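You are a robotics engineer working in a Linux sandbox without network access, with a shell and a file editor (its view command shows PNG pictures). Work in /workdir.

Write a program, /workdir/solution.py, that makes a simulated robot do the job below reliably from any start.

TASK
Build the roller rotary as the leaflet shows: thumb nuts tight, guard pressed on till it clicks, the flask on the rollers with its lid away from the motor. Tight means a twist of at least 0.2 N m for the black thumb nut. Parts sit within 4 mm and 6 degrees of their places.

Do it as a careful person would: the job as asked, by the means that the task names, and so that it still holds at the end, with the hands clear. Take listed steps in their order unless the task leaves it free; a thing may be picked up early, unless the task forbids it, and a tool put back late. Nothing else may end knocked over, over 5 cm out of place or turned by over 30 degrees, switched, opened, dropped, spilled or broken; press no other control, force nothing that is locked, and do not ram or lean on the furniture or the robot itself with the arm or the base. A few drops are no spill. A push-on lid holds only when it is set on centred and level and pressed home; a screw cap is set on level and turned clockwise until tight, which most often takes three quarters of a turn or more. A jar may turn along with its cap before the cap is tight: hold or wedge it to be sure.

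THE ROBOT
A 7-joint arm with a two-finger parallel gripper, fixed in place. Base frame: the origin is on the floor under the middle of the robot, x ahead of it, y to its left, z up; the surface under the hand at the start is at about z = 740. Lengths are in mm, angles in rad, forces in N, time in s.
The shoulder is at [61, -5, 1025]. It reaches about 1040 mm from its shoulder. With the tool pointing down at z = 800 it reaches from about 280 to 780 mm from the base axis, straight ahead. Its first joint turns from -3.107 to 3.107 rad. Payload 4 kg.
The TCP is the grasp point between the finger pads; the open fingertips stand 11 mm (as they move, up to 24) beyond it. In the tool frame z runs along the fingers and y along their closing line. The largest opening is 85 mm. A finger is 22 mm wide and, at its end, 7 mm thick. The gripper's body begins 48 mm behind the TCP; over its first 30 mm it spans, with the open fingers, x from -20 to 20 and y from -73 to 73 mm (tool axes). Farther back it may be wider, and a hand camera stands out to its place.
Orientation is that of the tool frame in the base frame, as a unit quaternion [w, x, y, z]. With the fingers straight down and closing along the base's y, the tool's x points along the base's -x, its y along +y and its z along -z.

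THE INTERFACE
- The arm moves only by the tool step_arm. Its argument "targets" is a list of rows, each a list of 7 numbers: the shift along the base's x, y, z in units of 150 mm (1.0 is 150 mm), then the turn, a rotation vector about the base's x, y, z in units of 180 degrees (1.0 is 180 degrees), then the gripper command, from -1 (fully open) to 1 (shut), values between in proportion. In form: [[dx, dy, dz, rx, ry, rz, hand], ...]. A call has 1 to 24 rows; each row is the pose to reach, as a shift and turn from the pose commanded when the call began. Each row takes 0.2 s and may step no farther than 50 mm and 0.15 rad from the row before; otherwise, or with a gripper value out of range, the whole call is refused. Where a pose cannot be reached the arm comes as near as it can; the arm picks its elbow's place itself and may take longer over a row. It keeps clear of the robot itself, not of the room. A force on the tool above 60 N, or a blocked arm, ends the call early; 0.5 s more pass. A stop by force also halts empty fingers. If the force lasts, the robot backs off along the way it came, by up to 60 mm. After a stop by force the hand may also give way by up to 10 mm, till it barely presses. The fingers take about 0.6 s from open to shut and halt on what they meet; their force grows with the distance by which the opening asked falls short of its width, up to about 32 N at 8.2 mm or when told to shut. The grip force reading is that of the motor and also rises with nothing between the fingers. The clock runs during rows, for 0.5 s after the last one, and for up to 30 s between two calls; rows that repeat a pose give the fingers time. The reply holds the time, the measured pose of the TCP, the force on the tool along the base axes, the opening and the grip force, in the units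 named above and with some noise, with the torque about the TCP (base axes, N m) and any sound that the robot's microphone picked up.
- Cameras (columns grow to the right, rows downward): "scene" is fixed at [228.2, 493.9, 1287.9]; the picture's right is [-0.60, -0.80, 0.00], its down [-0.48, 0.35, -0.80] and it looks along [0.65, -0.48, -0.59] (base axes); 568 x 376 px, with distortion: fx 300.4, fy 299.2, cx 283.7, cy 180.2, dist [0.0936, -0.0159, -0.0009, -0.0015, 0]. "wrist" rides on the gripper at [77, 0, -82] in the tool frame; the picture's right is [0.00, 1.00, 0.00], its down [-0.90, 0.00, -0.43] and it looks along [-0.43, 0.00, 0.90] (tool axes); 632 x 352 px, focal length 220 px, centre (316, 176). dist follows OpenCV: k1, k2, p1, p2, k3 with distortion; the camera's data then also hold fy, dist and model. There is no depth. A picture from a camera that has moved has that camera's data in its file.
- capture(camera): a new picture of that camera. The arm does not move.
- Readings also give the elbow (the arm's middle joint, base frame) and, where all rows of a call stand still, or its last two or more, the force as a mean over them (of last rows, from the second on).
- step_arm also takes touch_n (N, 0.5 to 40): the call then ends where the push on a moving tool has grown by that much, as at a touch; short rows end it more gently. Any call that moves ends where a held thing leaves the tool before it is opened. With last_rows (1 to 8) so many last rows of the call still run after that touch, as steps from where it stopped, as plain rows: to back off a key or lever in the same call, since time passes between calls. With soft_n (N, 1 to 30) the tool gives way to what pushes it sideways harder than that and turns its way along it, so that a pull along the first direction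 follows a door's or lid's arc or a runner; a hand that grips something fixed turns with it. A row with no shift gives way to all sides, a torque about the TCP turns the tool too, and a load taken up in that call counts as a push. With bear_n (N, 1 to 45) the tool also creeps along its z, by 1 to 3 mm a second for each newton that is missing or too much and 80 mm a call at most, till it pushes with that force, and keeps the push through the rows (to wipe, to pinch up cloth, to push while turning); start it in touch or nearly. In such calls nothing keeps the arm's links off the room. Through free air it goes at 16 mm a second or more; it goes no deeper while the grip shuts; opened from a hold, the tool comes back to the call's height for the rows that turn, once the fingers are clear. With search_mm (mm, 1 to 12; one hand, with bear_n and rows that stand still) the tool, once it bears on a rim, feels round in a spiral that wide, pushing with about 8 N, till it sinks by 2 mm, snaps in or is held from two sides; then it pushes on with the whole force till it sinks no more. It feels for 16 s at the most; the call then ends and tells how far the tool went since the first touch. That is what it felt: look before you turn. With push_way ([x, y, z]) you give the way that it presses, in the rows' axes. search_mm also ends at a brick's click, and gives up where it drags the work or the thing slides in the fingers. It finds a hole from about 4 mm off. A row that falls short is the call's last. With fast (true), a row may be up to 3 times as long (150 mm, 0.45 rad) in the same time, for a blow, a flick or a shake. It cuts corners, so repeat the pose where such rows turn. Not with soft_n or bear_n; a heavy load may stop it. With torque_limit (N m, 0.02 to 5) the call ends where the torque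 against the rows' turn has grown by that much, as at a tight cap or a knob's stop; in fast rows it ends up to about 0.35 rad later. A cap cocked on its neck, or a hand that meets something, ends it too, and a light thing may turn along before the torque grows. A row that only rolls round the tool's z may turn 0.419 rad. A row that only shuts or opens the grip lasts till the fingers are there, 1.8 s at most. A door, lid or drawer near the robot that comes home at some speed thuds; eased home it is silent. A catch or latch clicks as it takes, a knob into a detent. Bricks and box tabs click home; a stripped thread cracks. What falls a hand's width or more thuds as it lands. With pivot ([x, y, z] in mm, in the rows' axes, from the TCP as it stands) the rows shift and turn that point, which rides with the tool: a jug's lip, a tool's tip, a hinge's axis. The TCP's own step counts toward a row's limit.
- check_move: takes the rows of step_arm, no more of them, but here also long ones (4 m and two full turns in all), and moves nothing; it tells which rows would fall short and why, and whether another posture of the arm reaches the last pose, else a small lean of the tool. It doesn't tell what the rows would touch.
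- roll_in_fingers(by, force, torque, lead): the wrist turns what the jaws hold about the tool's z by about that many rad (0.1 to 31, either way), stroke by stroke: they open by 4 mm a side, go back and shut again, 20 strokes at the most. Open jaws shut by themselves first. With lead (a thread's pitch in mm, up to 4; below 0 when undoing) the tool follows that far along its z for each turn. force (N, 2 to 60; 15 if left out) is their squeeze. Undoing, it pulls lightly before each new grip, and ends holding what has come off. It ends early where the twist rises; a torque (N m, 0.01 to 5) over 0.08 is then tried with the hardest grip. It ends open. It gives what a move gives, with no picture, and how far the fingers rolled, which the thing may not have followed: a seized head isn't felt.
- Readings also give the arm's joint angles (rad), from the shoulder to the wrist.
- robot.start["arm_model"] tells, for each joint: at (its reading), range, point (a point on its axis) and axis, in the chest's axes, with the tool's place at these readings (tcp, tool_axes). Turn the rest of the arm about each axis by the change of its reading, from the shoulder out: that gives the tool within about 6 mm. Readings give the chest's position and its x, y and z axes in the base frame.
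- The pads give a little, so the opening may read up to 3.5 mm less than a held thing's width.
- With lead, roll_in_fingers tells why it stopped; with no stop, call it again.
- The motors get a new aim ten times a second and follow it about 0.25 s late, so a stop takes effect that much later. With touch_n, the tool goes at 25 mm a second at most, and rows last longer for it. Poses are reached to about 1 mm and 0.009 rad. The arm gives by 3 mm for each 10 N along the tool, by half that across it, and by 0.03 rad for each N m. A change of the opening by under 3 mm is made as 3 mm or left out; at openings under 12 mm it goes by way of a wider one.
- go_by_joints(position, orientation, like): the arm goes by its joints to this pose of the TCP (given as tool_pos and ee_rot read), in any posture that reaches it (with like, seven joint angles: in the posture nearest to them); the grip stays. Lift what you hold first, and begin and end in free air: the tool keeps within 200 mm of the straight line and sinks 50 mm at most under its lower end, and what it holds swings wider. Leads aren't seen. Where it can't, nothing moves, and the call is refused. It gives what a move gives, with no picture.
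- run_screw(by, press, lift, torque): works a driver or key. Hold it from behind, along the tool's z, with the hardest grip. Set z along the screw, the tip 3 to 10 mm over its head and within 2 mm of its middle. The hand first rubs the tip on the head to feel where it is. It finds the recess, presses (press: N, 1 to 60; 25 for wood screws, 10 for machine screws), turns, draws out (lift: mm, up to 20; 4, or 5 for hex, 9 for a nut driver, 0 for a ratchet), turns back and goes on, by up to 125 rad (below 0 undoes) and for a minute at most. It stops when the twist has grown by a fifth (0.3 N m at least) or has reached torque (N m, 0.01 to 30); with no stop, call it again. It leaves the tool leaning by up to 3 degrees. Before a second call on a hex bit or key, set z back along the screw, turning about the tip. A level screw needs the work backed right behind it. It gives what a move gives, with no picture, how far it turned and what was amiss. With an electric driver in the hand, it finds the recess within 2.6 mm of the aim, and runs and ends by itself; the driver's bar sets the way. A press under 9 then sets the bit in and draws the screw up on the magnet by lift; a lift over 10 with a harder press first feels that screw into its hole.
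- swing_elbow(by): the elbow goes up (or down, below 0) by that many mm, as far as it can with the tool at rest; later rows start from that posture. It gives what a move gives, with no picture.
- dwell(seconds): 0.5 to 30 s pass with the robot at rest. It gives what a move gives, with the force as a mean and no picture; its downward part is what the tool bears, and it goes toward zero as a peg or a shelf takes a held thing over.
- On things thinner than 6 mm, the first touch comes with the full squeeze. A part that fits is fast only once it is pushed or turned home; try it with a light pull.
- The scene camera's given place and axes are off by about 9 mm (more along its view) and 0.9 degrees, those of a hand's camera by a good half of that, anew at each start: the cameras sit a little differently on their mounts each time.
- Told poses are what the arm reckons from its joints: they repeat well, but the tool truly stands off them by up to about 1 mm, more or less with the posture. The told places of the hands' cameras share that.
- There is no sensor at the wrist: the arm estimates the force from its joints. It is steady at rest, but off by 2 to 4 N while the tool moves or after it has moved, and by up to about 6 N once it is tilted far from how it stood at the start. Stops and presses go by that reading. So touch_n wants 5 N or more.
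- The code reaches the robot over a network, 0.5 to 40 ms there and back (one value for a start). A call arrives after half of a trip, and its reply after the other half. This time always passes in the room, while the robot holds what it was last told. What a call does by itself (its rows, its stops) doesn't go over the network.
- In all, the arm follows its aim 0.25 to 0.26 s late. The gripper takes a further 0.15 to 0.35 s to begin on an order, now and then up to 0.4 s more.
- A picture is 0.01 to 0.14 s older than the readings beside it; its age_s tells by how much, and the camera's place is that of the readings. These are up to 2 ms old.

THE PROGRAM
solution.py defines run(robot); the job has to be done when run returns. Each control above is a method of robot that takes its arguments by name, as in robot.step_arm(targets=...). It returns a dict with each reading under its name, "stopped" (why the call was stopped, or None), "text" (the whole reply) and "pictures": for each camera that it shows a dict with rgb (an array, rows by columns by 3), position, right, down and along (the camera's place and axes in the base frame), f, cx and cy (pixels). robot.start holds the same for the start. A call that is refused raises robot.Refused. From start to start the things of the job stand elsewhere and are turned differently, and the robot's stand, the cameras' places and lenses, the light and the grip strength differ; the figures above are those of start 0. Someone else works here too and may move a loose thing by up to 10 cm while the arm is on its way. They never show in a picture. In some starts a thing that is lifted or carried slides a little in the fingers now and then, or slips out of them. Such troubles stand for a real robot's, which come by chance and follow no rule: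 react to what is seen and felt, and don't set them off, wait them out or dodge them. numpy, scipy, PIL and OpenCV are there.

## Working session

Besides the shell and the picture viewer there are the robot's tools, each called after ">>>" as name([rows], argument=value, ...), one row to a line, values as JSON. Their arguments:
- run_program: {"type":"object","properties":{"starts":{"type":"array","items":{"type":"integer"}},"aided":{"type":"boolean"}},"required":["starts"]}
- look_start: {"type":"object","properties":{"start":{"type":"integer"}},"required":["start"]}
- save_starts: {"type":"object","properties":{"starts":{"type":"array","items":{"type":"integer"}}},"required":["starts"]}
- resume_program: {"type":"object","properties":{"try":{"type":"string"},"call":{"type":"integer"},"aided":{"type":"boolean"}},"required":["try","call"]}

Start 0 reads:
t: 0.0
tool_pos: [456.8, -52.6, 1101.6]
ee_rot: [0.0, 0.0, 1.0, 0.0]
force: [0.0, 0.0, 0.0]
wrist_torque: [0.0, 0.0, 0.0]
gripper_width: 85.1
finger_force: 0.1
joint angles: [0.237, 0.213, 0.48, 1.457, -0.099, 1.496, -2.899]
elbow: [151.1, 16.0, 1435.1]
chest position: [0.2, 0.2, 1024.8]
chest axes: [[1.0, 0.0004, 0.0], [-0.0004, 1.0, 0.0], [0.0, 0.0, 1.0]]
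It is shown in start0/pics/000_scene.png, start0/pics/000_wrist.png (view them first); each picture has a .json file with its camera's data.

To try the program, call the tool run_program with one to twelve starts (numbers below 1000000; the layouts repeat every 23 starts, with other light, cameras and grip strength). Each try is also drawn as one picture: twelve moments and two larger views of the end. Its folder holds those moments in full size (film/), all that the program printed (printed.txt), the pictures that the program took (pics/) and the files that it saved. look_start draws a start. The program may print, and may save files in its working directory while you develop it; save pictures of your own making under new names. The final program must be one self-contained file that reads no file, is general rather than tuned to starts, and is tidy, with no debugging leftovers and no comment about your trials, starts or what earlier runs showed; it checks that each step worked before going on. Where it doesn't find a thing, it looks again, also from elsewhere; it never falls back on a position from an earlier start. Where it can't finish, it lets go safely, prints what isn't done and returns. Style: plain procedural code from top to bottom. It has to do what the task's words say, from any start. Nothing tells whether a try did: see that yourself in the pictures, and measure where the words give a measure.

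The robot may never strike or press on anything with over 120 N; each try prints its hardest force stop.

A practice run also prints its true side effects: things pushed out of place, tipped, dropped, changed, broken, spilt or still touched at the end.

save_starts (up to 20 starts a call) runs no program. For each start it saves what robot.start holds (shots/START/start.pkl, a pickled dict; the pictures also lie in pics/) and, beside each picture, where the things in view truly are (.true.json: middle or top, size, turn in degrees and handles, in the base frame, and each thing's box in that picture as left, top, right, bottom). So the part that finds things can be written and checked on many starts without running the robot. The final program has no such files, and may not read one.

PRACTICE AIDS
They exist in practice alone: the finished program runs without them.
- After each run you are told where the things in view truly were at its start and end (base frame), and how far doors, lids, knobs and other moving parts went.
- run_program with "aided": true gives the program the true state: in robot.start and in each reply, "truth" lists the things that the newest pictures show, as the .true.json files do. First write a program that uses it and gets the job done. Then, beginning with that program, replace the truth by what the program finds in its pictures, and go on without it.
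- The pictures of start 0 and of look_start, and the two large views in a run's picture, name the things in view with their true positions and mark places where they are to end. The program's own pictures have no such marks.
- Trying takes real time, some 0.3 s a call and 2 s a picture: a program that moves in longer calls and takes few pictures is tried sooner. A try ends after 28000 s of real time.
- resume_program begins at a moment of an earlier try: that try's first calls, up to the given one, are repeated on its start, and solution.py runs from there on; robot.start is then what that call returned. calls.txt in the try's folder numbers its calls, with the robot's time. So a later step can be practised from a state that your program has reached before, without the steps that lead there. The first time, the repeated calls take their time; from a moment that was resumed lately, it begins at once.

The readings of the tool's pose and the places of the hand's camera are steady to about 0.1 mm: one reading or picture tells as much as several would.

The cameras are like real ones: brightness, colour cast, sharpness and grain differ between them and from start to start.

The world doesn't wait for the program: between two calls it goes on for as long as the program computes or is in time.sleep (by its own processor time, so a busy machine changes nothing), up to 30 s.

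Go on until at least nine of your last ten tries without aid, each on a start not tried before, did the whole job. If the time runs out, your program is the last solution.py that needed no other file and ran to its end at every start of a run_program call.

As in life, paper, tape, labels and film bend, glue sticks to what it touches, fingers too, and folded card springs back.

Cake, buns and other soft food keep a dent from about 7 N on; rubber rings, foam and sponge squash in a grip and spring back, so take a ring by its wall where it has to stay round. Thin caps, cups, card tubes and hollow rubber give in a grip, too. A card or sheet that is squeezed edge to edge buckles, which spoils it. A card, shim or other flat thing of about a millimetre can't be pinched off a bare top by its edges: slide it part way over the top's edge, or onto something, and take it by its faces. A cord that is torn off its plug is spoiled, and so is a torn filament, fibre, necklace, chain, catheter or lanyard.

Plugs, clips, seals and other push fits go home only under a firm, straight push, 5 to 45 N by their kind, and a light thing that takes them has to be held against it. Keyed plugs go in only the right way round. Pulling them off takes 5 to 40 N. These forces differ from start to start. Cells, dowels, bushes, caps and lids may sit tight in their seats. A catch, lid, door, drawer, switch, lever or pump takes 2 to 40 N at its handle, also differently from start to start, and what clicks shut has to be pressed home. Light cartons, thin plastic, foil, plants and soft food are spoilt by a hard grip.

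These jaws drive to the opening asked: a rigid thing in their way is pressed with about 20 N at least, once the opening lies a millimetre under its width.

```bash
cd /workdir; ls -laR . | head -50; cat start0/pics/*.json; nproc; free -g; python3 -V
```

```text
.:
total 16
drwxr-xr-x  4 agent agent 4096 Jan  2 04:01 .
drwxr-xr-x 22 root  root  4096 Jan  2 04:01 ..
drwxr-xr-x  2 agent agent 4096 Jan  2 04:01 pics
drwxr-xr-x  3 agent agent 4096 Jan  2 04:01 start0

./pics:
total 8
drwxr-xr-x 2 agent agent 4096 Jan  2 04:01 .
drwxr-xr-x 4 agent agent 4096 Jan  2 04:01 ..

./start0:
total 12
drwxr-xr-x 3 agent agent 4096 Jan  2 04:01 .
drwxr-xr-x 4 agent agent 4096 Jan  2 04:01 ..
drwxr-xr-x 2 agent agent 4096 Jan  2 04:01 pics

./start0/pics:
total 632
drwxr-xr-x 2 agent agent   4096 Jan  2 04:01 .
drwxr-xr-x 3 agent agent   4096 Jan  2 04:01 ..
-rw-r--r-- 1 agent agent    274 Jan  1  1970 000_scene.json
-rw-r--r-- 1 agent agent 341361 Jan  1  1970 000_scene.png
-rw-r--r-- 1 agent agent    193 Jan  1  1970 000_wrist.json
-rw-r--r-- 1 agent agent 284669 Jan  1  1970 000_wrist.png
{"position": [228.2, 493.9, 1287.9], "right": [-0.5952, -0.8036, 0.0], "down": [-0.478, 0.354, -0.8038], "along": [0.646, -0.4784, -0.5949], "f": 300.4, "cx": 283.7, "cy": 180.2, "fy": 299.2, "dist": [0.0936, -0.0159, -0.0009, -0.0015, 0], "model": "radial", "age_s": 0.043}{"position": [379.8, -51.9, 1182.6], "right": [0.0003, 1.0, 0.0009], "down": [0.9027, -0.0006, 0.4301], "along": [0.4301, 0.0007, -0.9027], "f": 220.0, "cx": 316.0, "cy": 176.0, "age_s": 0.027}2
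               total        used        free      shared  buff/cache   available
Mem:               3           0           3           0           0           3
Swap:              0           0           0
Python 3.13.15
```

View /workdir/start0/pics/000_scene.png

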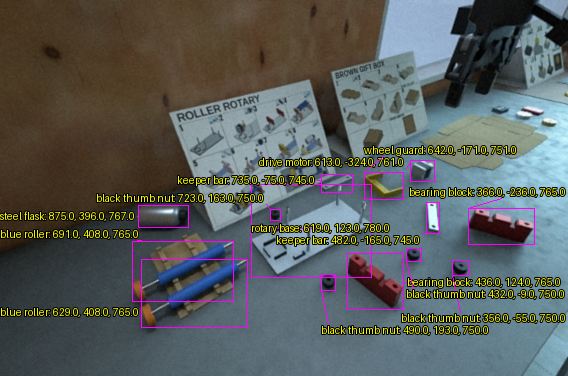

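View /workdir/start0/pics/000_wrist.png

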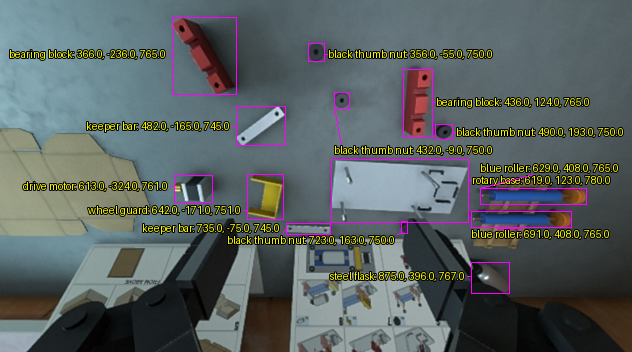

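>>> save_starts(starts=[0,1,2,3,4,5,6,7,8,9,10,11])

```text
shots/0: start.pkl, pics/000_scene.true.json, pics/000_wrist.true.json
shots/1: start.pkl, pics/000_scene.true.json, pics/000_wrist.true.json
shots/2: start.pkl, pics/000_scene.true.json, pics/000_wrist.true.json
shots/3: start.pkl, pics/000_scene.true.json, pics/000_wrist.true.json
shots/4: start.pkl, pics/000_scene.true.json, pics/000_wrist.true.json
shots/5: start.pkl, pics/000_scene.true.json, pics/000_wrist.true.json
shots/6: start.pkl, pics/000_scene.true.json, pics/000_wrist.true.json
shots/7: start.pkl, pics/000_scene.true.json, pics/000_wrist.true.json
shots/8: start.pkl, pics/000_scene.true.json, pics/000_wrist.true.json
shots/9: start.pkl, pics/000_scene.true.json, pics/000_wrist.true.json
shots/10: start.pkl, pics/000_scene.true.json, pics/000_wrist.true.json
shots/11: start.pkl, pics/000_scene.true.json, pics/000_wrist.true.json
```

>>> look_start(start=1)

```text
t: 0.0
tool_pos: [464.1, 283.2, 1027.3]
ee_rot: [0.0, 0.0, 1.0, 0.0]
force: [0.0, 0.0, 0.0]
wrist_torque: [0.0, 0.0, 0.0]
gripper_width: 85.1
finger_force: 0.0
joint angles: [0.473, 0.469, -0.22, 1.318, 0.101, 1.363, 2.45]
elbow: [231.2, 80.9, 1401.1]
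chest position: [0.1, -0.1, 1024.9]
chest axes: [[1.0, 0.0004, 0.0], [-0.0004, 1.0, 0.0], [0.0, 0.0, 1.0]]
pictures: runs/002_start1/pics/000_scene.png, runs/002_start1/pics/000_wrist.png
```

```bash
cd /workdir; ls -R shots/0; cat shots/0/pics/000_scene.true.json; echo; cat shots/0/pics/000_wrist.true.json; python3 -c "
import pickle
d=pickle.load(open('shots/0/start.pkl','rb'))
for k,v in d.items():
    if k=='pictures':
        for c,p in v.items(): print(c,{a:(b.shape if a=='rgb' else b) for a,b in p.items()})
    else: print(k,v)
"; pip list 2>/dev/null; which gcc g++ cc clang
```

```text
shots/0:
pics
start.pkl

shots/0/pics:
000_scene.json
000_scene.png
000_scene.true.json
000_wrist.json
000_wrist.png
000_wrist.true.json
{"time_s": 0.0, "things": [{"name": "rotary base", "centre": [619.0, 123.0, 780.0], "size": [280.0, 118.0, 80.0], "yaw": -93.0, "tilt": 0, "foot_top_z": [740.0, 820.0], "box": [251, 184, 371, 277]}, {"name": "drive motor", "centre": [613.0, -324.0, 761.0], "size": [64.0, 42.0, 42.0], "yaw": -94.0, "tilt": 0, "foot_top_z": [740.0, 782.0], "box": [410, 160, 434, 181]}, {"name": "bearing block", "centre": [436.0, 124.0, 765.0], "size": [108.0, 20.0, 50.0], "yaw": -175.0, "tilt": 0, "foot_top_z": [740.0, 790.0], "box": [347, 253, 403, 309]}, {"name": "keeper bar", "centre": [482.0, -165.0, 745.0], "size": [108.0, 20.0, 10.0], "yaw": 124.0, "tilt": 0, "foot_top_z": [740.0, 750.0], "box": [426, 202, 439, 233]}, {"name": "bearing block", "centre": [366.0, -236.0, 765.0], "size": [108.0, 20.0, 50.0], "yaw": -155.0, "tilt": 0, "foot_top_z": [740.0, 790.0], "box": [468, 208, 534, 244]}, {"name": "keeper bar", "centre": [735.0, -75.0, 745.0], "size": [108.0, 20.0, 10.0], "yaw": -93.0, "tilt": 0, "foot_top_z": [740.0, 750.0], "box": [321, 174, 352, 192]}, {"name":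 "blue roller", "centre": [629.0, 408.0, 765.0], "size": [207.0, 36.0, 36.0], "yaw": -90.0, "tilt": 3, "foot_top_z": [746.0, 784.0], "box": [141, 259, 247, 327]}, {"name": "blue roller", "centre": [691.0, 408.0, 765.0], "size": [207.0, 36.0, 36.0], "yaw": -90.0, "tilt": 3, "foot_top_z": [746.0, 784.0], "box": [132, 241, 233, 301]}, {"name": "steel flask", "centre": [875.0, 396.0, 767.0], "size": [108.0, 54.0, 54.0], "yaw": -127.0, "tilt": 142, "foot_top_z": [729.0, 805.0], "box": [138, 205, 188, 227]}, {"name": "black thumb nut", "centre": [723.0, 163.0, 750.0], "size": [26.0, 26.0, 21.0], "yaw": 65.0, "tilt": 0, "foot_top_z": [740.0, 761.0], "box": [270, 209, 280, 220]}, {"name": "black thumb nut", "centre": [356.0, -55.0, 750.0], "size": [26.0, 26.0, 21.0], "yaw": 136.0, "tilt": 0, "foot_top_z": [740.0, 761.0], "box": [452, 260, 468, 275]}, {"name": "black thumb nut", "centre": [432.0, -9.0, 750.0], "size": [26.0, 26.0, 21.0], "yaw": -34.0, "tilt": 0, "foot_top_z": [740.0, 761.0], "box": [406, 248, 421, 261]}, {"name": "black thumb nut", "centre": [490.0, 193.0, 750.0], "size": [26.0, 26.0, 21.0], "yaw": -140.0, "tilt": 0, "foot_top_z": [740.0, 761.0], "box": [321, 274, 335, 290]}, {"name": "wheel guard", "centre": [642.0, -171.0, 751.0], "size": [22.0, 92.0, 66.0], "yaw": 76.0, "tilt": 90, "foot_top_z": [740.0, 762.0], "box": [364, 172, 403, 199]}]}
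{"time_s": 0.0, "things": [{"name": "rotary base", "centre": [619.0, 123.0, 780.0], "size": [280.0, 118.0, 80.0], "yaw": -93.0, "tilt": 0, "foot_top_z": [740.0, 820.0], "box": [331, 159, 468, 222]}, {"name": "drive motor", "centre": [613.0, -324.0, 761.0], "size": [64.0, 42.0, 42.0], "yaw": -94.0, "tilt": 0, "foot_top_z": [740.0, 782.0], "box": [174, 175, 212, 202]}, {"name": "bearing block", "centre": [436.0, 124.0, 765.0], "size": [108.0, 20.0, 50.0], "yaw": -175.0, "tilt": 0, "foot_top_z": [740.0, 790.0], "box": [403, 69, 432, 137]}, {"name": "keeper bar", "centre": [482.0, -165.0, 745.0], "size": [108.0, 20.0, 10.0], "yaw": 124.0, "tilt": 0, "foot_top_z": [740.0, 750.0], "box": [236, 106, 285, 145]}, {"name": "bearing block", "centre": [366.0, -236.0, 765.0], "size": [108.0, 20.0, 50.0], "yaw": -155.0, "tilt": 0, "foot_top_z": [740.0, 790.0], "box": [172, 17, 236, 94]}, {"name": "keeper bar", "centre": [735.0, -75.0, 745.0], "size": [108.0, 20.0, 10.0], "yaw": -93.0, "tilt": 0, "foot_top_z": [740.0, 750.0], "box": [286, 223, 330, 234]}, {"name": "blue roller", "centre": [629.0, 408.0, 765.0], "size": [207.0, 36.0, 36.0], "yaw": -90.0, "tilt": 3, "foot_top_z": [746.0, 784.0], "box": [480, 188, 586, 204]}, {"name": "blue roller", "centre": [691.0, 408.0, 765.0], "size": [207.0, 36.0, 36.0], "yaw": -90.0, "tilt": 3, "foot_top_z": [746.0, 784.0], "box": [471, 211, 571, 227]}, {"name": "steel flask", "centre": [875.0, 396.0, 767.0], "size": [108.0, 54.0, 54.0], "yaw": -127.0, "tilt": 142, "foot_top_z": [729.0, 805.0], "box": [471, 262, 509, 293]}, {"name": "black thumb nut", "centre": [723.0, 163.0, 750.0], "size": [26.0, 26.0, 21.0], "yaw": 65.0, "tilt": 0, "foot_top_z": [740.0, 761.0], "box": [401, 221, 407, 233]}, {"name": "black thumb nut", "centre": [356.0, -55.0, 750.0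], "size": [26.0, 26.0, 21.0], "yaw": 136.0, "tilt": 0, "foot_top_z": [740.0, 761.0], "box": [308, 43, 324, 61]}, {"name": "black thumb nut", "centre": [432.0, -9.0, 750.0], "size": [26.0, 26.0, 21.0], "yaw": -34.0, "tilt": 0, "foot_top_z": [740.0, 761.0], "box": [334, 92, 349, 108]}, {"name": "black thumb nut", "centre": [490.0, 193.0, 750.0], "size": [26.0, 26.0, 21.0], "yaw": -140.0, "tilt": 0, "foot_top_z": [740.0, 761.0], "box": [435, 124, 452, 139]}, {"name": "wheel guard", "centre": [642.0, -171.0, 751.0], "size": [22.0, 92.0, 66.0], "yaw": 76.0, "tilt": 90, "foot_top_z": [740.0, 762.0], "box": [247, 174, 283, 219]}]}stopped None
text t: 0.0
tool_pos: [456.8, -52.6, 1101.6]
ee_rot: [0.0, 0.0, 1.0, 0.0]
force: [0.0, 0.0, 0.0]
wrist_torque: [0.0, 0.0, 0.0]
gripper_width: 85.1
finger_force: 0.1
joint angles: [0.237, 0.213, 0.48, 1.457, -0.099, 1.496, -2.899]
elbow: [151.1, 16.0, 1435.1]
chest position: [0.2, 0.2, 1024.8]
chest axes: [[1.0, 0.0004, 0.0], [-0.0004, 1.0, 0.0], [0.0, 0.0, 1.0]]
t 0.0
tool_pos [456.8, -52.6, 1101.6]
ee_rot [0.0, 0.0, 1.0, 0.0]
force [0.0, 0.0, 0.0]
wrist_torque [0.0, 0.0, 0.0]
gripper_width 85.1
finger_force 0.1
joint angles [0.237, 0.213, 0.48, 1.457, -0.099, 1.496, -2.899]
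elbow [151.1, 16.0, 1435.1]
chest position [0.2, 0.2, 1024.8]
chest axes [[1.0, 0.0004, 0.0], [-0.0004, 1.0, 0.0], [0.0, 0.0, 1.0]]
scene {'position': array([ 228.2,  493.9, 1287.9]), 'right': array([-0.5952, -0.8036,  0.    ]), 'down': array([-0.478 ,  0.354 , -0.8038]), 'along': array([ 0.646 , -0.4784, -0.5949]), 'f': 300.4, 'cx': 283.7, 'cy': 180.2, 'fy': 299.2, 'dist': array([ 0.0936, -0.0159, -0.0009, -0.0015,  0.    ]), 'model': 'radial', 'age_s': 0.043, 'rgb': (376, 568, 3)}
wrist {'position': array([ 379.8,  -51.9, 1182.6]), 'right': array([3.e-04, 1.e+00, 9.e-04]), 'down': array([ 9.027e-01, -6.000e-04,  4.301e-01]), 'along': array([ 4.301e-01,  7.000e-04, -9.027e-01]), 'f': 220.0, 'cx': 316.0, 'cy': 176.0, 'age_s': 0.027, 'rgb': (352, 632, 3)}
arm_model {'at': [0.23667, 0.21328, 0.48014, 1.45683, -0.09861, 1.4954, -2.89986], 'range': [[-3.05433, 3.05433], [-2.19911, 2.19911], [-3.05433, 3.05433], [0.03491, 2.53073], [-3.05433, 3.05433], [-2.04204, 2.04204], [-3.05433, 3.05433]], 'point': [[60.0, 0.0, -128.4], [61.3, -5.2, 0.0], [106.0, -1.0, 205.6], [150.8, 15.6, 410.6], [354.1, -27.9, 394.3], [456.7, -53.0, 386.3], [456.8, -52.8, 218.8]], 'axis': [[0.0, 0.0, 1.0], [-0.2345, 0.9721, 0.0], [-0.2058, -0.0496, -0.9773], [0.2308, 0.9681, -0.0978], [-0.9682, 0.2385, 0.0753], [0.2392, 0.971, 0.0004], [-0.0002, -0.0004, 1.0]], 'slides': [False, False, False, False, False, False, False], 'tcp': [456.8, -52.7, 76.8], 'tool_axes': [[-1.0, -0.0002, -0.0002], [-0.0002, 1.0, 0.0004], [0.0002, 0.0004, -1.0]]}which: no gcc in (/usr/local/sbin:/usr/local/bin:/usr/sbin:/usr/bin:/sbin:/bin)
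which: no g++ in (/usr/local/sbin:/usr/local/bin:/usr/sbin:/usr/bin:/sbin:/bin)
which: no cc in (/usr/local/sbin:/usr/local/bin:/usr/sbin:/usr/bin:/sbin:/bin)
which: no clang in (/usr/local/sbin:/usr/local/bin:/usr/sbin:/usr/bin:/sbin:/bin)
```

View /workdir/runs/002_start1/pics/000_scene.png

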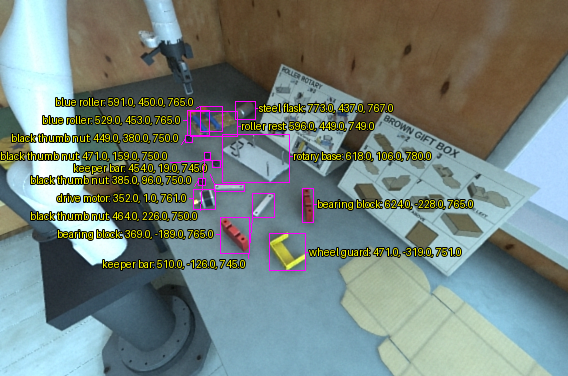

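View /workdir/runs/002_start1/pics/000_wrist.png

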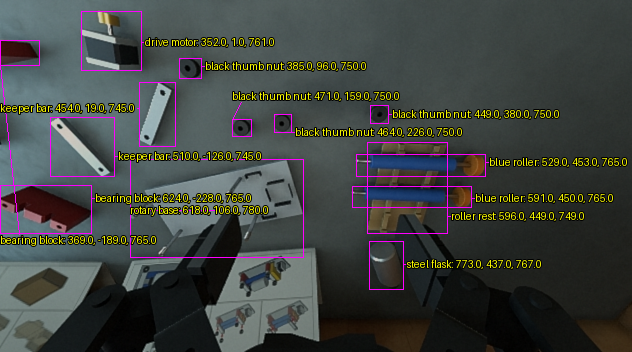

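>>> save_starts(starts=[12,13,14,15,16,17,18,19,20,21,22])

```text
shots/12: start.pkl, pics/000_scene.true.json, pics/000_wrist.true.json
shots/13: start.pkl, pics/000_scene.true.json, pics/000_wrist.true.json
shots/14: start.pkl, pics/000_scene.true.json, pics/000_wrist.true.json
shots/15: start.pkl, pics/000_scene.true.json, pics/000_wrist.true.json
shots/16: start.pkl, pics/000_scene.true.json, pics/000_wrist.true.json
shots/17: start.pkl, pics/000_scene.true.json, pics/000_wrist.true.json
shots/18: start.pkl, pics/000_scene.true.json, pics/000_wrist.true.json
shots/19: start.pkl, pics/000_scene.true.json, pics/000_wrist.true.json
shots/20: start.pkl, pics/000_scene.true.json, pics/000_wrist.true.json
shots/21: start.pkl, pics/000_scene.true.json, pics/000_wrist.true.json
shots/22: start.pkl, pics/000_scene.true.json, pics/000_wrist.true.json
```

```bash
cd /workdir; mkdir -p dev; cat > dev/mont.py <<'E'
import pickle,numpy as np,cv2,json,sys
def mont(ss,name):
    rows=[]
    for s in ss:
        d=pickle.load(open(f'shots/{s}/start.pkl','rb'))
        a=d['pictures']['scene']['rgb'];b=d['pictures']['wrist']['rgb']
        im=np.zeros((376,1200,3),np.uint8);im[:,:568]=a;im[:352,568:]=b
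        cv2.putText(im,str(s),(5,25),0,0.8,(255,255,0),2)
        rows.append(im)
    cv2.imwrite(name,np.vstack(rows)[...,::-1])
mont([0,2,3,4],'dev/m0.png');mont([5,6,7,8],'dev/m1.png')
E
python3 dev/mont.py; python3 -c "
import numpy,scipy,cv2;print(numpy.__version__,scipy.__version__,cv2.__version__)"; python3 -c "help('modules')" 2>/dev/null | tail -90 | head -85 | tr -s ' ' | tr '\n' ' '
```

```text
2.3.5 1.16.1 4.12.0
 Please wait a moment while I gather a list of all available modules...  OpenGL _stat fcntl readline PIL _statistics filecmp reprlib __future__ _string fileinput resource __hello__ _strptime fnmatch rlcompleter __phello__ _struct fractions robot_link _abc _suggestions fsspec runpy _aix_support _symtable ftplib sched _android_support _sysconfig functools scipy _apple_support _sysconfigdata__linux_x86_64-linux-gnu gc secrets _ast _testbuffer genericpath select _asyncio _testcapi getopt selectors _bisect _testclinic getpass shelve _blake2 _testclinic_limited gettext shlex _bz2 _testexternalinspection glfw shutil _codecs _testimportmultiple glob signal _codecs_cn _testinternalcapi graphlib site _codecs_hk _testlimitedcapi grp smtplib _codecs_iso2022 _testmultiphase gzip socket _codecs_jp _testsinglephase hashlib socketserver _codecs_kr _thread heapq sqlite3 _codecs_tw _threading_local hmac sre_compile _collections _tokenize html sre_constants _collections_abc _tracemalloc http sre_parse _colorize _typing idlelib ssl _compat_pickle _uuid imaplib stat _compression _warnings importlib statistics _contextvars _weakref importlib_resources string _csv _weakrefset inspect stringprep _ctypes _xxtestfuzz io struct _ctypes_test _zoneinfo ipaddress subprocess _curses abc itertools symtable _curses_panel absl json sys _datetime antigravity keyword sysconfig _dbm argparse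 linecache syslog _decimal array locale tabnanny _elementtree ast logging tarfile _functools asyncio lzma tempfile _gdbm atexit mailbox termios _hashlib base64 marshal test _heapq bdb math textwrap _imp binascii mimetypes this _interpchannels bisect mmap threading _interpqueues builtins modulefinder time _interpreters bz2 mujoco timeit _io cProfile multiprocessing tkinter _ios_support calendar netrc token _json cmath ntpath tokenize _locale cmd nturl2path tomllib _lsprof code numbers trace _lzma codecs numpy traceback _markupbase codeop opcode tracemalloc _md5 collections operator tty _multibytecodec colorsys optparse turtle _multiprocessing compileall os turtledemo _opcode concurrent pathlib types _opcode_metadata configparser pdb typing _operator contextlib pickle typing_extensions _osx_support contextvars pickletools unicodedata _pickle copy pkgutil unittest _posixshmem copyreg platform urllib _posixsubprocess csv plistlib uuid _py_abc ctypes poplib venv _pydatetime curses posix warnings _pydecimal cv2 posixpath wave _pyio dataclasses pprint weakref _pylong datetime profile webbrowser _pyrepl dbm pstats wsgiref _queue decimal pty xml _random difflib pwd xmlrpc _sha1 dis py_compile xxlimited _sha2 doctest pyclbr xxlimited_35 _sha3 email pydoc xxsubtype _signal encodings pydoc_data zipapp _sitebuiltins ensurepip pyexpat zipfile _socket enum queue zipimport _sqlite3 errno quopri zipp _sre etils random zlib _ssl faulthandler re zoneinfo  Enter any module name to get more help. Or, type "modules spam" to search for modules whose name or summary contain the string "spam".  
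```

View /workdir/dev/m0.png

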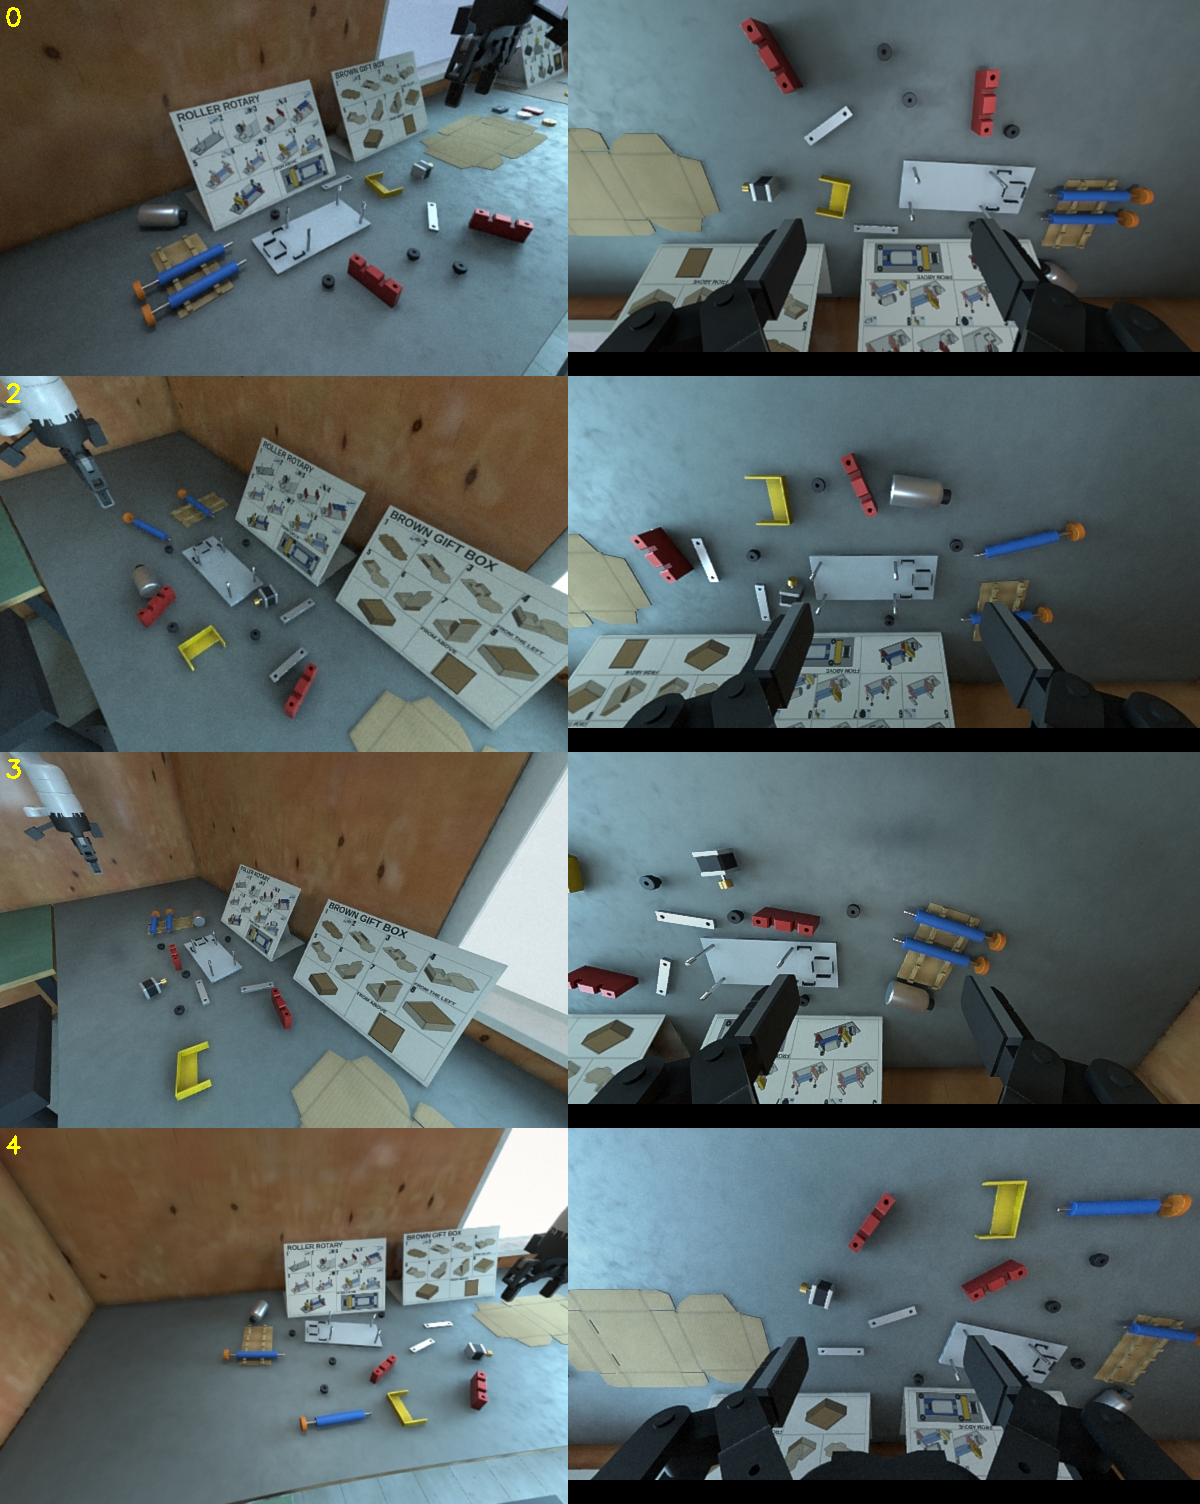

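```bash
cd /workdir; cat > dev/tab.py <<'E'
import pickle,numpy as np,json
from collections import defaultdict
T=defaultdict(list)
for s in range(23):
    th={}
    for c in ('scene','wrist'):
        for t in json.load(open(f'shots/{s}/pics/000_{c}.true.json'))['things']:
            th[(t['name'],tuple(t['centre']))]=t
    d=pickle.load(open(f'shots/{s}/start.pkl','rb'))
    print(s,d['tool_pos'],d['joint angles'],d['chest position'],len(th),d['pictures']['wrist']['f'],d['pictures']['wrist']['rgb'].shape,d['pictures']['scene']['position'], 'dist' in d['pictures']['wrist'])
    for t in th.values(): T[t['name']].append((s,t))
for n,l in T.items():
    print(n,l[0][1]['size'])
    print('  ',' | '.join(f"{s}:{int(t['centre'][0])},{int(t['centre'][1])},{int(t['centre'][2])} y{int(t['yaw'])} t{t['tilt']}" for s,t in l))
E
python3 dev/tab.py
```

```text
0 [456.8, -52.6, 1101.6] [0.237, 0.213, 0.48, 1.457, -0.099, 1.496, -2.899] [0.2, 0.2, 1024.8] 14 220.0 (352, 632, 3) [ 228.2  493.9 1287.9] False
1 [464.1, 283.2, 1027.3] [0.473, 0.469, -0.22, 1.318, 0.101, 1.363, 2.45] [0.1, -0.1, 1024.9] 15 220.0 (352, 632, 3) [ 225.3 -642.7 1446.4] False
2 [460.6, -9.8, 1102.7] [2.201, -0.716, 1.388, 1.468, 0.717, 1.765, 2.438] [-0.2, -0.1, 1024.7] 14 220.0 (352, 632, 3) [ 405.8 -643.5 1446.2] False
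3 [421.9, 283.9, 1074.4] [0.557, 0.367, -0.161, 1.319, 0.058, 1.461, 2.428] [-0.1, 0.1, 1024.9] 15 220.0 (352, 632, 3) [ 407.  -641.9 1288.5] False
4 [443.5, -119.9, 1092.1] [-0.04, 0.216, 0.344, 1.473, -0.073, 1.468, -2.759] [-0.0, 0.1, 1024.8] 14 220.0 (352, 632, 3) [  59.8  498.4 1447.4] False
5 [430.5, -161.1, 1068.3] [-0.077, 0.232, 0.435, 1.538, -0.098, 1.395, -2.623] [-0.1, 0.0, 1024.7] 14 220.0 (352, 632, 3) [ 225.4  642.  1447.1] False
6 [452.6, -81.6, 1069.6] [0.08, 0.222, 0.37, 1.541, -0.08, 1.395, -2.847] [-0.3, 0.1, 1024.9] 14 220.0 (352, 632, 3) [  59.6  494.1 1289.5] False
7 [473.7, -109.5, 1045.3] [0.202, 0.323, 0.646, 1.527, -0.197, 1.356, -2.679] [0.0, -0.0, 1024.9] 14 220.0 (352, 632, 3) [ 397.7  494.4 1444.3] False
8 [358.4, -390.7, 1009.9] [-0.651, 0.476, 0.435, 1.384, -0.201, 1.323, -2.049] [0.1, -0.1, 1024.8] 15 220.0 (352, 632, 3) [ 405.   492.2 1286.7] False
9 [469.9, -260.1, 1036.9] [-0.246, 0.456, 0.522, 1.344, -0.225, 1.4, -2.381] [0.0, -0.1, 1025.0] 15 220.0 (352, 632, 3) [ 404.9  494.1 1444.7] False
10 [438.4, -138.4, 1048.3] [0.056, 0.246, 0.531, 1.595, -0.127, 1.335, -2.649] [-0.0, -0.0, 1024.9] 14 220.0 (352, 632, 3) [ 406.   642.1 1287.4] False
11 [374.5, -266.5, 1102.3] [-0.539, 0.236, 0.222, 1.41, -0.051, 1.503, -2.382] [0.0, -0.1, 1024.8] 14 220.0 (352, 632, 3) [ 223.7  491.7 1446.6] False
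12 [473.0, 267.6, 1044.2] [0.379, 0.469, -0.321, 1.278, 0.147, 1.415, 2.452] [0.0, 0.3, 1024.8] 15 220.0 (352, 632, 3) [ 227.7 -494.4 1447. ] False
13 [498.1, -218.0, 1044.0] [-0.098, 0.471, 0.607, 1.316, -0.267, 1.433, -2.454] [-0.1, -0.1, 1024.8] 15 220.0 (352, 632, 3) [  56.5  491.9 1287.6] False
14 [455.5, -65.2, 1055.7] [2.053, -0.77, 1.407, 1.597, 0.763, 1.663, 2.524] [-0.2, 0.0, 1024.6] 14 220.0 (352, 632, 3) [ 228.3  496.8 1446.3] False
15 [521.8, -152.1, 1034.7] [0.113, 0.489, 0.719, 1.351, -0.319, 1.417, -2.548] [0.2, -0.1, 1024.9] 15 220.0 (352, 632, 3) [ 227.8  496.3 1286.1] False
16 [501.0, -211.0, 1037.1] [-0.031, 0.49, 0.693, 1.333, -0.309, 1.426, -2.431] [0.0, 0.0, 1024.9] 15 220.0 (352, 632, 3) [ 399.8  494.4 1443.9] False
17 [438.6, 143.2, 1032.0] [-0.293, 0.38, -0.918, 1.595, 0.311, 1.319, 2.473] [0.0, 0.1, 1024.8] 14 220.0 (352, 632, 3) [ 219.3 -639.8 1447.3] False
18 [465.2, 251.9, 1083.9] [0.33, 0.428, -0.372, 1.222, 0.15, 1.52, 2.464] [0.3, -0.0, 1024.9] 15 220.0 (352, 632, 3) [ 226.8 -494.6 1446.1] False
19 [424.2, 165.8, 1101.4] [-0.22, 0.319, -0.906, 1.424, 0.25, 1.517, 2.468] [-0.1, 0.0, 1024.8] 15 220.0 (352, 632, 3) [ 225.  -493.4 1445.7] False
20 [446.8, -309.0, 1059.8] [-0.424, 0.461, 0.426, 1.244, -0.187, 1.475, -2.313] [0.0, -0.0, 1024.9] 16 220.0 (352, 632, 3) [ 408.4  643.6 1288.2] False
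21 [431.0, 158.6, 1007.5] [-0.138, 0.354, -0.737, 1.656, 0.25, 1.229, 2.492] [-0.0, 0.1, 1024.8] 15 220.0 (352, 632, 3) [ 398.7 -491.4 1440.7] False
22 [427.1, -214.9, 1106.2] [-0.106, 0.286, 0.599, 1.367, -0.161, 1.538, -2.45] [-0.0, 0.1, 1024.8] 14 220.0 (352, 632, 3) [  56.2  493.3 1446.7] False
rotary base [280.0, 118.0, 80.0]
   0:619,123,780 y-93 t0 | 1:618,106,780 y-77 t0 | 2:658,-40,780 y-90 t0 | 3:625,46,780 y-92 t0 | 4:707,165,780 y-104 t0 | 5:608,10,780 y-90 t0 | 6:641,-55,780 y73 t0 | 7:661,130,780 y-88 t0 | 8:695,19,780 y-95 t0 | 9:564,47,780 y-89 t0 | 10:711,12,780 y77 t0 | 11:615,-55,780 y-85 t0 | 12:654,74,780 y-88 t0 | 13:606,127,780 y-105 t0 | 14:708,112,780 y-91 t0 | 15:708,160,780 y-90 t0 | 16:608,110,780 y-90 t0 | 17:648,140,780 y93 t0 | 18:603,44,780 y-95 t0 | 19:574,-22,780 y-84 t0 | 20:643,139,780 y86 t0 | 21:676,15,780 y-89 t0 | 22:630,137,780 y92 t0
drive motor [64.0, 42.0, 42.0]
   0:613,-324,761 y-94 t0 | 1:352,1,761 y167 t0 | 2:682,-228,761 y168 t0 | 3:419,0,761 y5 t0 | 4:537,-256,761 y-110 t0 | 5:375,-26,761 y-156 t0 | 6:424,-200,761 y77 t0 | 7:526,-75,761 y-72 t0 | 8:546,112,761 y-52 t0 | 9:543,-161,761 y-1 t0 | 10:538,150,761 y99 t0 | 11:451,-262,761 y-47 t0 | 12:551,-393,761 y-21 t0 | 13:721,-250,761 y82 t0 | 14:516,-60,761 y90 t0 | 15:512,13,761 y54 t0 | 16:718,-20,761 y-120 t0 | 17:539,-143,761 y-89 t0 | 18:517,-184,761 y-97 t0 | 19:715,-110,761 y102 t0 | 20:523,-332,761 y-52 t0 | 21:490,-431,761 y-111 t0 | 22:555,-65,761 y135 t0
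bearing block [108.0, 20.0, 50.0]
   0:436,124,765 y-175 t0 | 0:366,-236,765 y-155 t0 | 1:624,-228,765 y57 t0 | 1:369,-189,765 y99 t0 | 2:448,-58,765 y-158 t0 | 2:587,-477,765 y17 t0 | 3:515,103,765 y-101 t0 | 3:665,-336,765 y72 t0 | 4:405,-142,765 y142 t0 | 4:514,94,765 y-59 t0 | 5:717,-127,765 y84 t0 | 5:548,-237,765 y93 t0 | 6:456,-32,765 y-169 t0 | 6:674,-491,765 y-174 t0 | 7:666,-78,765 y-1 t0 | 7:691,-134,765 y1 t0 | 8:495,-97,765 y86 t0 | 8:406,-164,765 y73 t0 | 9:685,-137,765 y-127 t0 | 9:381,-172,765 y-96 t0 | 10:453,-37,765 y165 t0 | 10:537,-187,765 y6 t0 | 11:701,-260,765 y33 t0 | 11:421,-171,765 y-168 t0 | 12:545,-35,765 y93 t0 | 12:816,-192,765 y13 t0 | 13:538,-299,765 y23 t0 | 13:669,-113,765 y-47 t0 | 14:556,155,765 y-150 t0 | 14:731,-121,765 y-15 t0 | 15:618,-92,765 y73 t0 | 15:659,-293,765 y-58 t0 | 16:544,-309,765 y60 t0 | 16:428,9,765 y61 t0 | 17:632,-102,765 y-124 t0 | 17:481,-346,765 y-170 t0 | 18:699,-142,765 y165 t0 | 18:699,-215,765 y-170 t0 | 19:715,-433,765 y60 t0 | 19:400,-32,765 y24 t0 | 20:698,-159,765 y5 t0 | 20:564,-99,765 y48 t0 | 21:510,-81,765 y-45 t0 | 21:737,-206,765 y149 t0 | 22:411,153,765 y101 t0 | 22:601,-140,765 y10 t0
keeper bar [108.0, 20.0, 10.0]
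   0:482,-165,745 y124 t0 | 0:735,-75,745 y-93 t0 | 1:510,-126,745 y-155 t0 | 1:454,19,745 y-34 t0 | 2:730,-314,745 y175 t0 | 2:611,-411,745 y-179 t0 | 3:523,-109,745 y-100 t0 | 3:667,-213,745 y152 t0 | 4:604,-102,745 y-70 t0 | 4:695,-224,745 y-91 t0 | 5:641,-265,745 y-153 t0 | 5:672,-365,745 y33 t0 | 6:647,-308,745 y-69 t0 | 6:732,-392,745 y56 t0 | 7:793,-174,745 y2 t0 | 7:727,-256,745 y138 t0 | 8:723,-429,745 y-155 t0 | 8:549,-235,745 y-63 t0 | 9:646,-233,745 y6 t0 | 9:673,-318,745 y-51 t0 | 10:563,-281,745 y54 t0 | 10:682,-394,745 y71 t0 | 11:406,-376,745 y-9 t0 | 11:571,-264,745 y25 t0 | 12:742,-130,745 y-171 t0 | 12:611,-151,745 y-156 t0 | 13:598,-227,745 y-1 t0 | 13:355,-188,745 y157 t0 | 14:796,-202,745 y-179 t0 | 14:520,-223,745 y-8 t0 | 15:707,-167,745 y-131 t0 | 15:779,-59,745 y-42 t0 | 16:683,-168,745 y146 t0 | 16:401,-103,745 y140 t0 | 17:667,-209,745 y-1 t0 | 17:621,-335,745 y-50 t0 | 18:623,-305,745 y127 t0 | 18:392,-123,745 y116 t0 | 19:538,-301,745 y133 t0 | 19:712,-274,745 y-79 t0 | 20:644,-295,745 y89 t0 | 20:773,-4,745 y105 t0 | 21:544,-226,745 y-44 t0 | 21:702,-305,745 y-8 t0 | 22:335,-189,745 y-115 t0 | 22:711,-264,745 y-14 t0
blue roller [207.0, 36.0, 36.0]
   0:629,408,765 y-90 t3 | 0:691,408,765 y-90 t3 | 1:529,453,765 y-92 t3 | 1:591,450,765 y-92 t3 | 2:570,278,755 y-73 t2 | 2:761,275,765 y-86 t3 | 3:526,423,765 y-108 t3 | 3:585,404,765 y-108 t3 | 4:640,505,765 y-99 t3 | 4:383,294,755 y-89 t2 | 5:603,340,765 y-97 t3 | 5:665,332,765 y-97 t3 | 6:623,151,755 y176 t2 | 6:478,308,755 y88 t2 | 7:433,289,755 y112 t2 | 7:664,402,765 y-94 t3 | 8:588,304,765 y-95 t3 | 8:649,299,765 y-95 t3 | 9:354,334,755 y-57 t2 | 9:607,378,765 y-99 t3 | 10:602,393,765 y-116 t3 | 10:658,365,765 y-116 t3 | 11:532,246,765 y-87 t3 | 11:594,249,765 y-87 t3 | 12:479,419,755 y-99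 t2 | 12:679,398,765 y-97 t3 | 13:559,420,765 y-90 t3 | 13:348,199,755 y90 t2 | 14:557,423,765 y-78 t3 | 14:617,436,765 y-78 t3 | 15:655,464,765 y-88 t3 | 15:518,507,755 y-96 t2 | 16:545,425,765 y-100 t3 | 16:606,414,765 y-100 t3 | 17:583,462,765 y-100 t3 | 17:644,452,765 y-100 t3 | 18:577,394,765 y-94 t3 | 18:639,389,765 y-94 t3 | 19:541,252,765 y-90 t3 | 19:603,252,765 y-90 t3 | 20:513,336,755 y-94 t2 | 20:668,437,765 y-69 t3 | 21:565,202,755 y1 t2 | 21:785,137,755 y89 t2 | 22:414,354,755 y-73 t2 | 22:673,437,765 y-102 t3
steel flask [108.0, 54.0, 54.0]
   0:875,396,767 y-127 t142 | 1:773,437,767 y21 t0 | 2:463,50,767 y82 t2 | 3:706,350,767 y70 t17 | 4:863,476,767 y151 t0 | 5:408,90,767 y-66 t8 | 6:788,176,767 y12 t129 | 7:793,477,767 y141 t0 | 8:721,287,780 y-95 t2 | 9:688,273,767 y131 t6 | 10:753,392,775 y-130 t12 | 11:746,301,767 y-98 t0 | 12:769,124,767 y102 t0 | 13:821,449,767 y-102 t150 | 14:753,459,767 y89 t0 | 15:747,350,767 y-170 t0 | 16:448,333,767 y70 t0 | 17:775,401,770 y170 t10 | 18:433,300,767 y-52 t0 | 19:768,300,767 y-17 t0 | 20:787,567,767 y101 t63 | 21:620,410,767 y-63 t0 | 22:800,419,769 y-4 t28
black thumb nut [26.0, 26.0, 21.0]
   0:723,163,750 y65 t0 | 0:356,-55,750 y136 t0 | 0:432,-9,750 y-34 t0 | 0:490,193,750 y-140 t0 | 1:449,380,750 y20 t0 | 1:385,96,750 y-24 t0 | 1:471,159,750 y-102 t0 | 1:464,226,750 y-6 t0 | 2:781,-5,750 y-143 t0 | 2:449,-139,750 y66 t0 | 2:574,135,750 y-23 t0 | 2:595,-299,750 y-74 t0 | 3:727,98,750 y-14 t0 | 3:512,-3,750 y-41 t0 | 3:498,228,750 y-117 t0 | 3:446,-141,750 y-153 t0 | 4:578,243,750 y101 t0 | 4:478,301,750 y-74 t0 | 4:733,353,750 y-118 t0 | 4:781,-34,750 y47 t0 | 5:498,17,750 y-130 t0 | 5:709,-41,750 y-105 t0 | 5:395,-330,750 y111 t0 | 5:554,-349,750 y63 t0 | 6:365,-7,750 y111 t0 | 6:385,61,750 y-148 t0 | 6:336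,-367,750 y-82 t0 | 6:527,-266,750 y179 t0 | 7:761,-32,750 y-46 t0 | 7:647,-178,750 y155 t0 | 7:586,-191,750 y-12 t0 | 7:536,85,750 y63 t0 | 8:479,40,750 y28 t0 | 8:725,-211,750 y122 t0 | 8:506,222,750 y98 t0 | 8:636,-185,750 y179 t0 | 9:688,149,750 y-68 t0 | 9:403,-75,750 y-127 t0 | 9:736,71,750 y82 t0 | 9:430,110,750 y-85 t0 | 10:519,-95,750 y178 t0 | 10:403,221,750 y-109 t0 | 10:575,78,750 y32 t0 | 10:678,-242,750 y-4 t0 | 11:727,-15,750 y50 t0 | 11:374,60,750 y167 t0 | 11:400,191,750 y-120 t0 | 11:521,-381,750 y-98 t0 | 12:518,53,750 y77 t0 | 12:783,9,750 y65 t0 | 12:470,126,750 y-29 t0 | 12:434,-222,750 y-47 t0 | 13:627,526,750 y134 t0 | 13:467,-180,750 y104 t0 | 13:486,-107,750 y-78 t0 | 13:407,159,750 y87 t0 | 14:552,267,750 y-34 t0 | 14:807,252,750 y154 t0 | 14:606,85,750 y30 t0 | 14:581,-39,750 y-56 t0 | 15:458,200,750 y-122 t0 | 15:546,-73,750 y-101 t0 | 15:803,278,750 y36 t0 | 15:546,102,750 y-64 t0 | 16:717,146,750 y-39 t0 | 16:550,-174,750 y150 t0 | 16:502,129,750 y138 t0 | 16:504,-44,750 y13 t0 | 17:363,252,750 y142 t0 | 17:527,57,750 y34 t0 | 17:474,215,750 y64 t0 | 17:491,122,750 y-84 t0 | 18:486,-50,750 y40 t0 | 18:727,47,750 y-100 t0 | 18:489,-102,750 y10 t0 | 18:731,131,750 y-43 t0 | 19:417,224,750 y6 t0 | 19:457,-113,750 y-107 t0 | 19:628,-227,750 y-152 t0 | 19:726,19,750 y24 t0 | 20:416,156,750 y-150 t0 | 20:768,184,750 y-14 t0 | 20:506,172,750 y118 t0 | 20:478,-5,750 y45 t0 | 21:535,25,750 y124 t0 | 21:460,67,750 y106 t0 | 21:526,-327,750 y119 t0 | 21:765,-362,750 y141 t0 | 22:481,162,750 y-178 t0 | 22:527,118,750 y-151 t0 | 22:655,-72,750 y-51 t0 | 22:453,-117,750 y-49 t0
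wheel guard [22.0, 92.0, 66.0]
   0:642,-171,751 y76 t90 | 1:471,-319,751 y178 t90 | 2:478,-236,751 y89 t90 | 3:419,-320,751 y160 t90 | 4:388,88,751 y91 t90 | 5:357,-176,751 y128 t90 | 6:542,-434,751 y-5 t90 | 7:550,-322,751 y126 t90 | 8:554,-403,751 y154 t90 | 9:506,-308,751 y81 t90 | 10:780,-347,751 y8 t90 | 11:417,-38,751 y101 t90 | 12:732,-284,751 y176 t90 | 13:367,-81,751 y46 t90 | 14:594,-131,751 y-136 t90 | 15:378,-21,751 y83 t90 | 16:366,-227,751 y-173 t90 | 17:399,-238,751 y-52 t90 | 18:419,-322,751 y-124 t90 | 19:541,-462,751 y-134 t90 | 20:381,-181,751 y-146 t90 | 21:732,-444,751 y-91 t90 | 22:581,-266,751 y93 t90
roller rest [110.0, 190.0, 19.0]
   1:596,449,749 y-92 t0 | 3:590,401,749 y-108 t0 | 12:684,396,749 y-97 t0 | 18:644,387,749 y-94 t0 | 19:608,250,749 y-90 t0 | 21:643,317,749 y-74 t0Traceback (most recent call last):
  File "/workdir/dev/tab.py", line 13, in <module>
    print(n,l[0][1]['size'])
            ~~~~~~~^^^^^^^^
KeyError: 'size'
```

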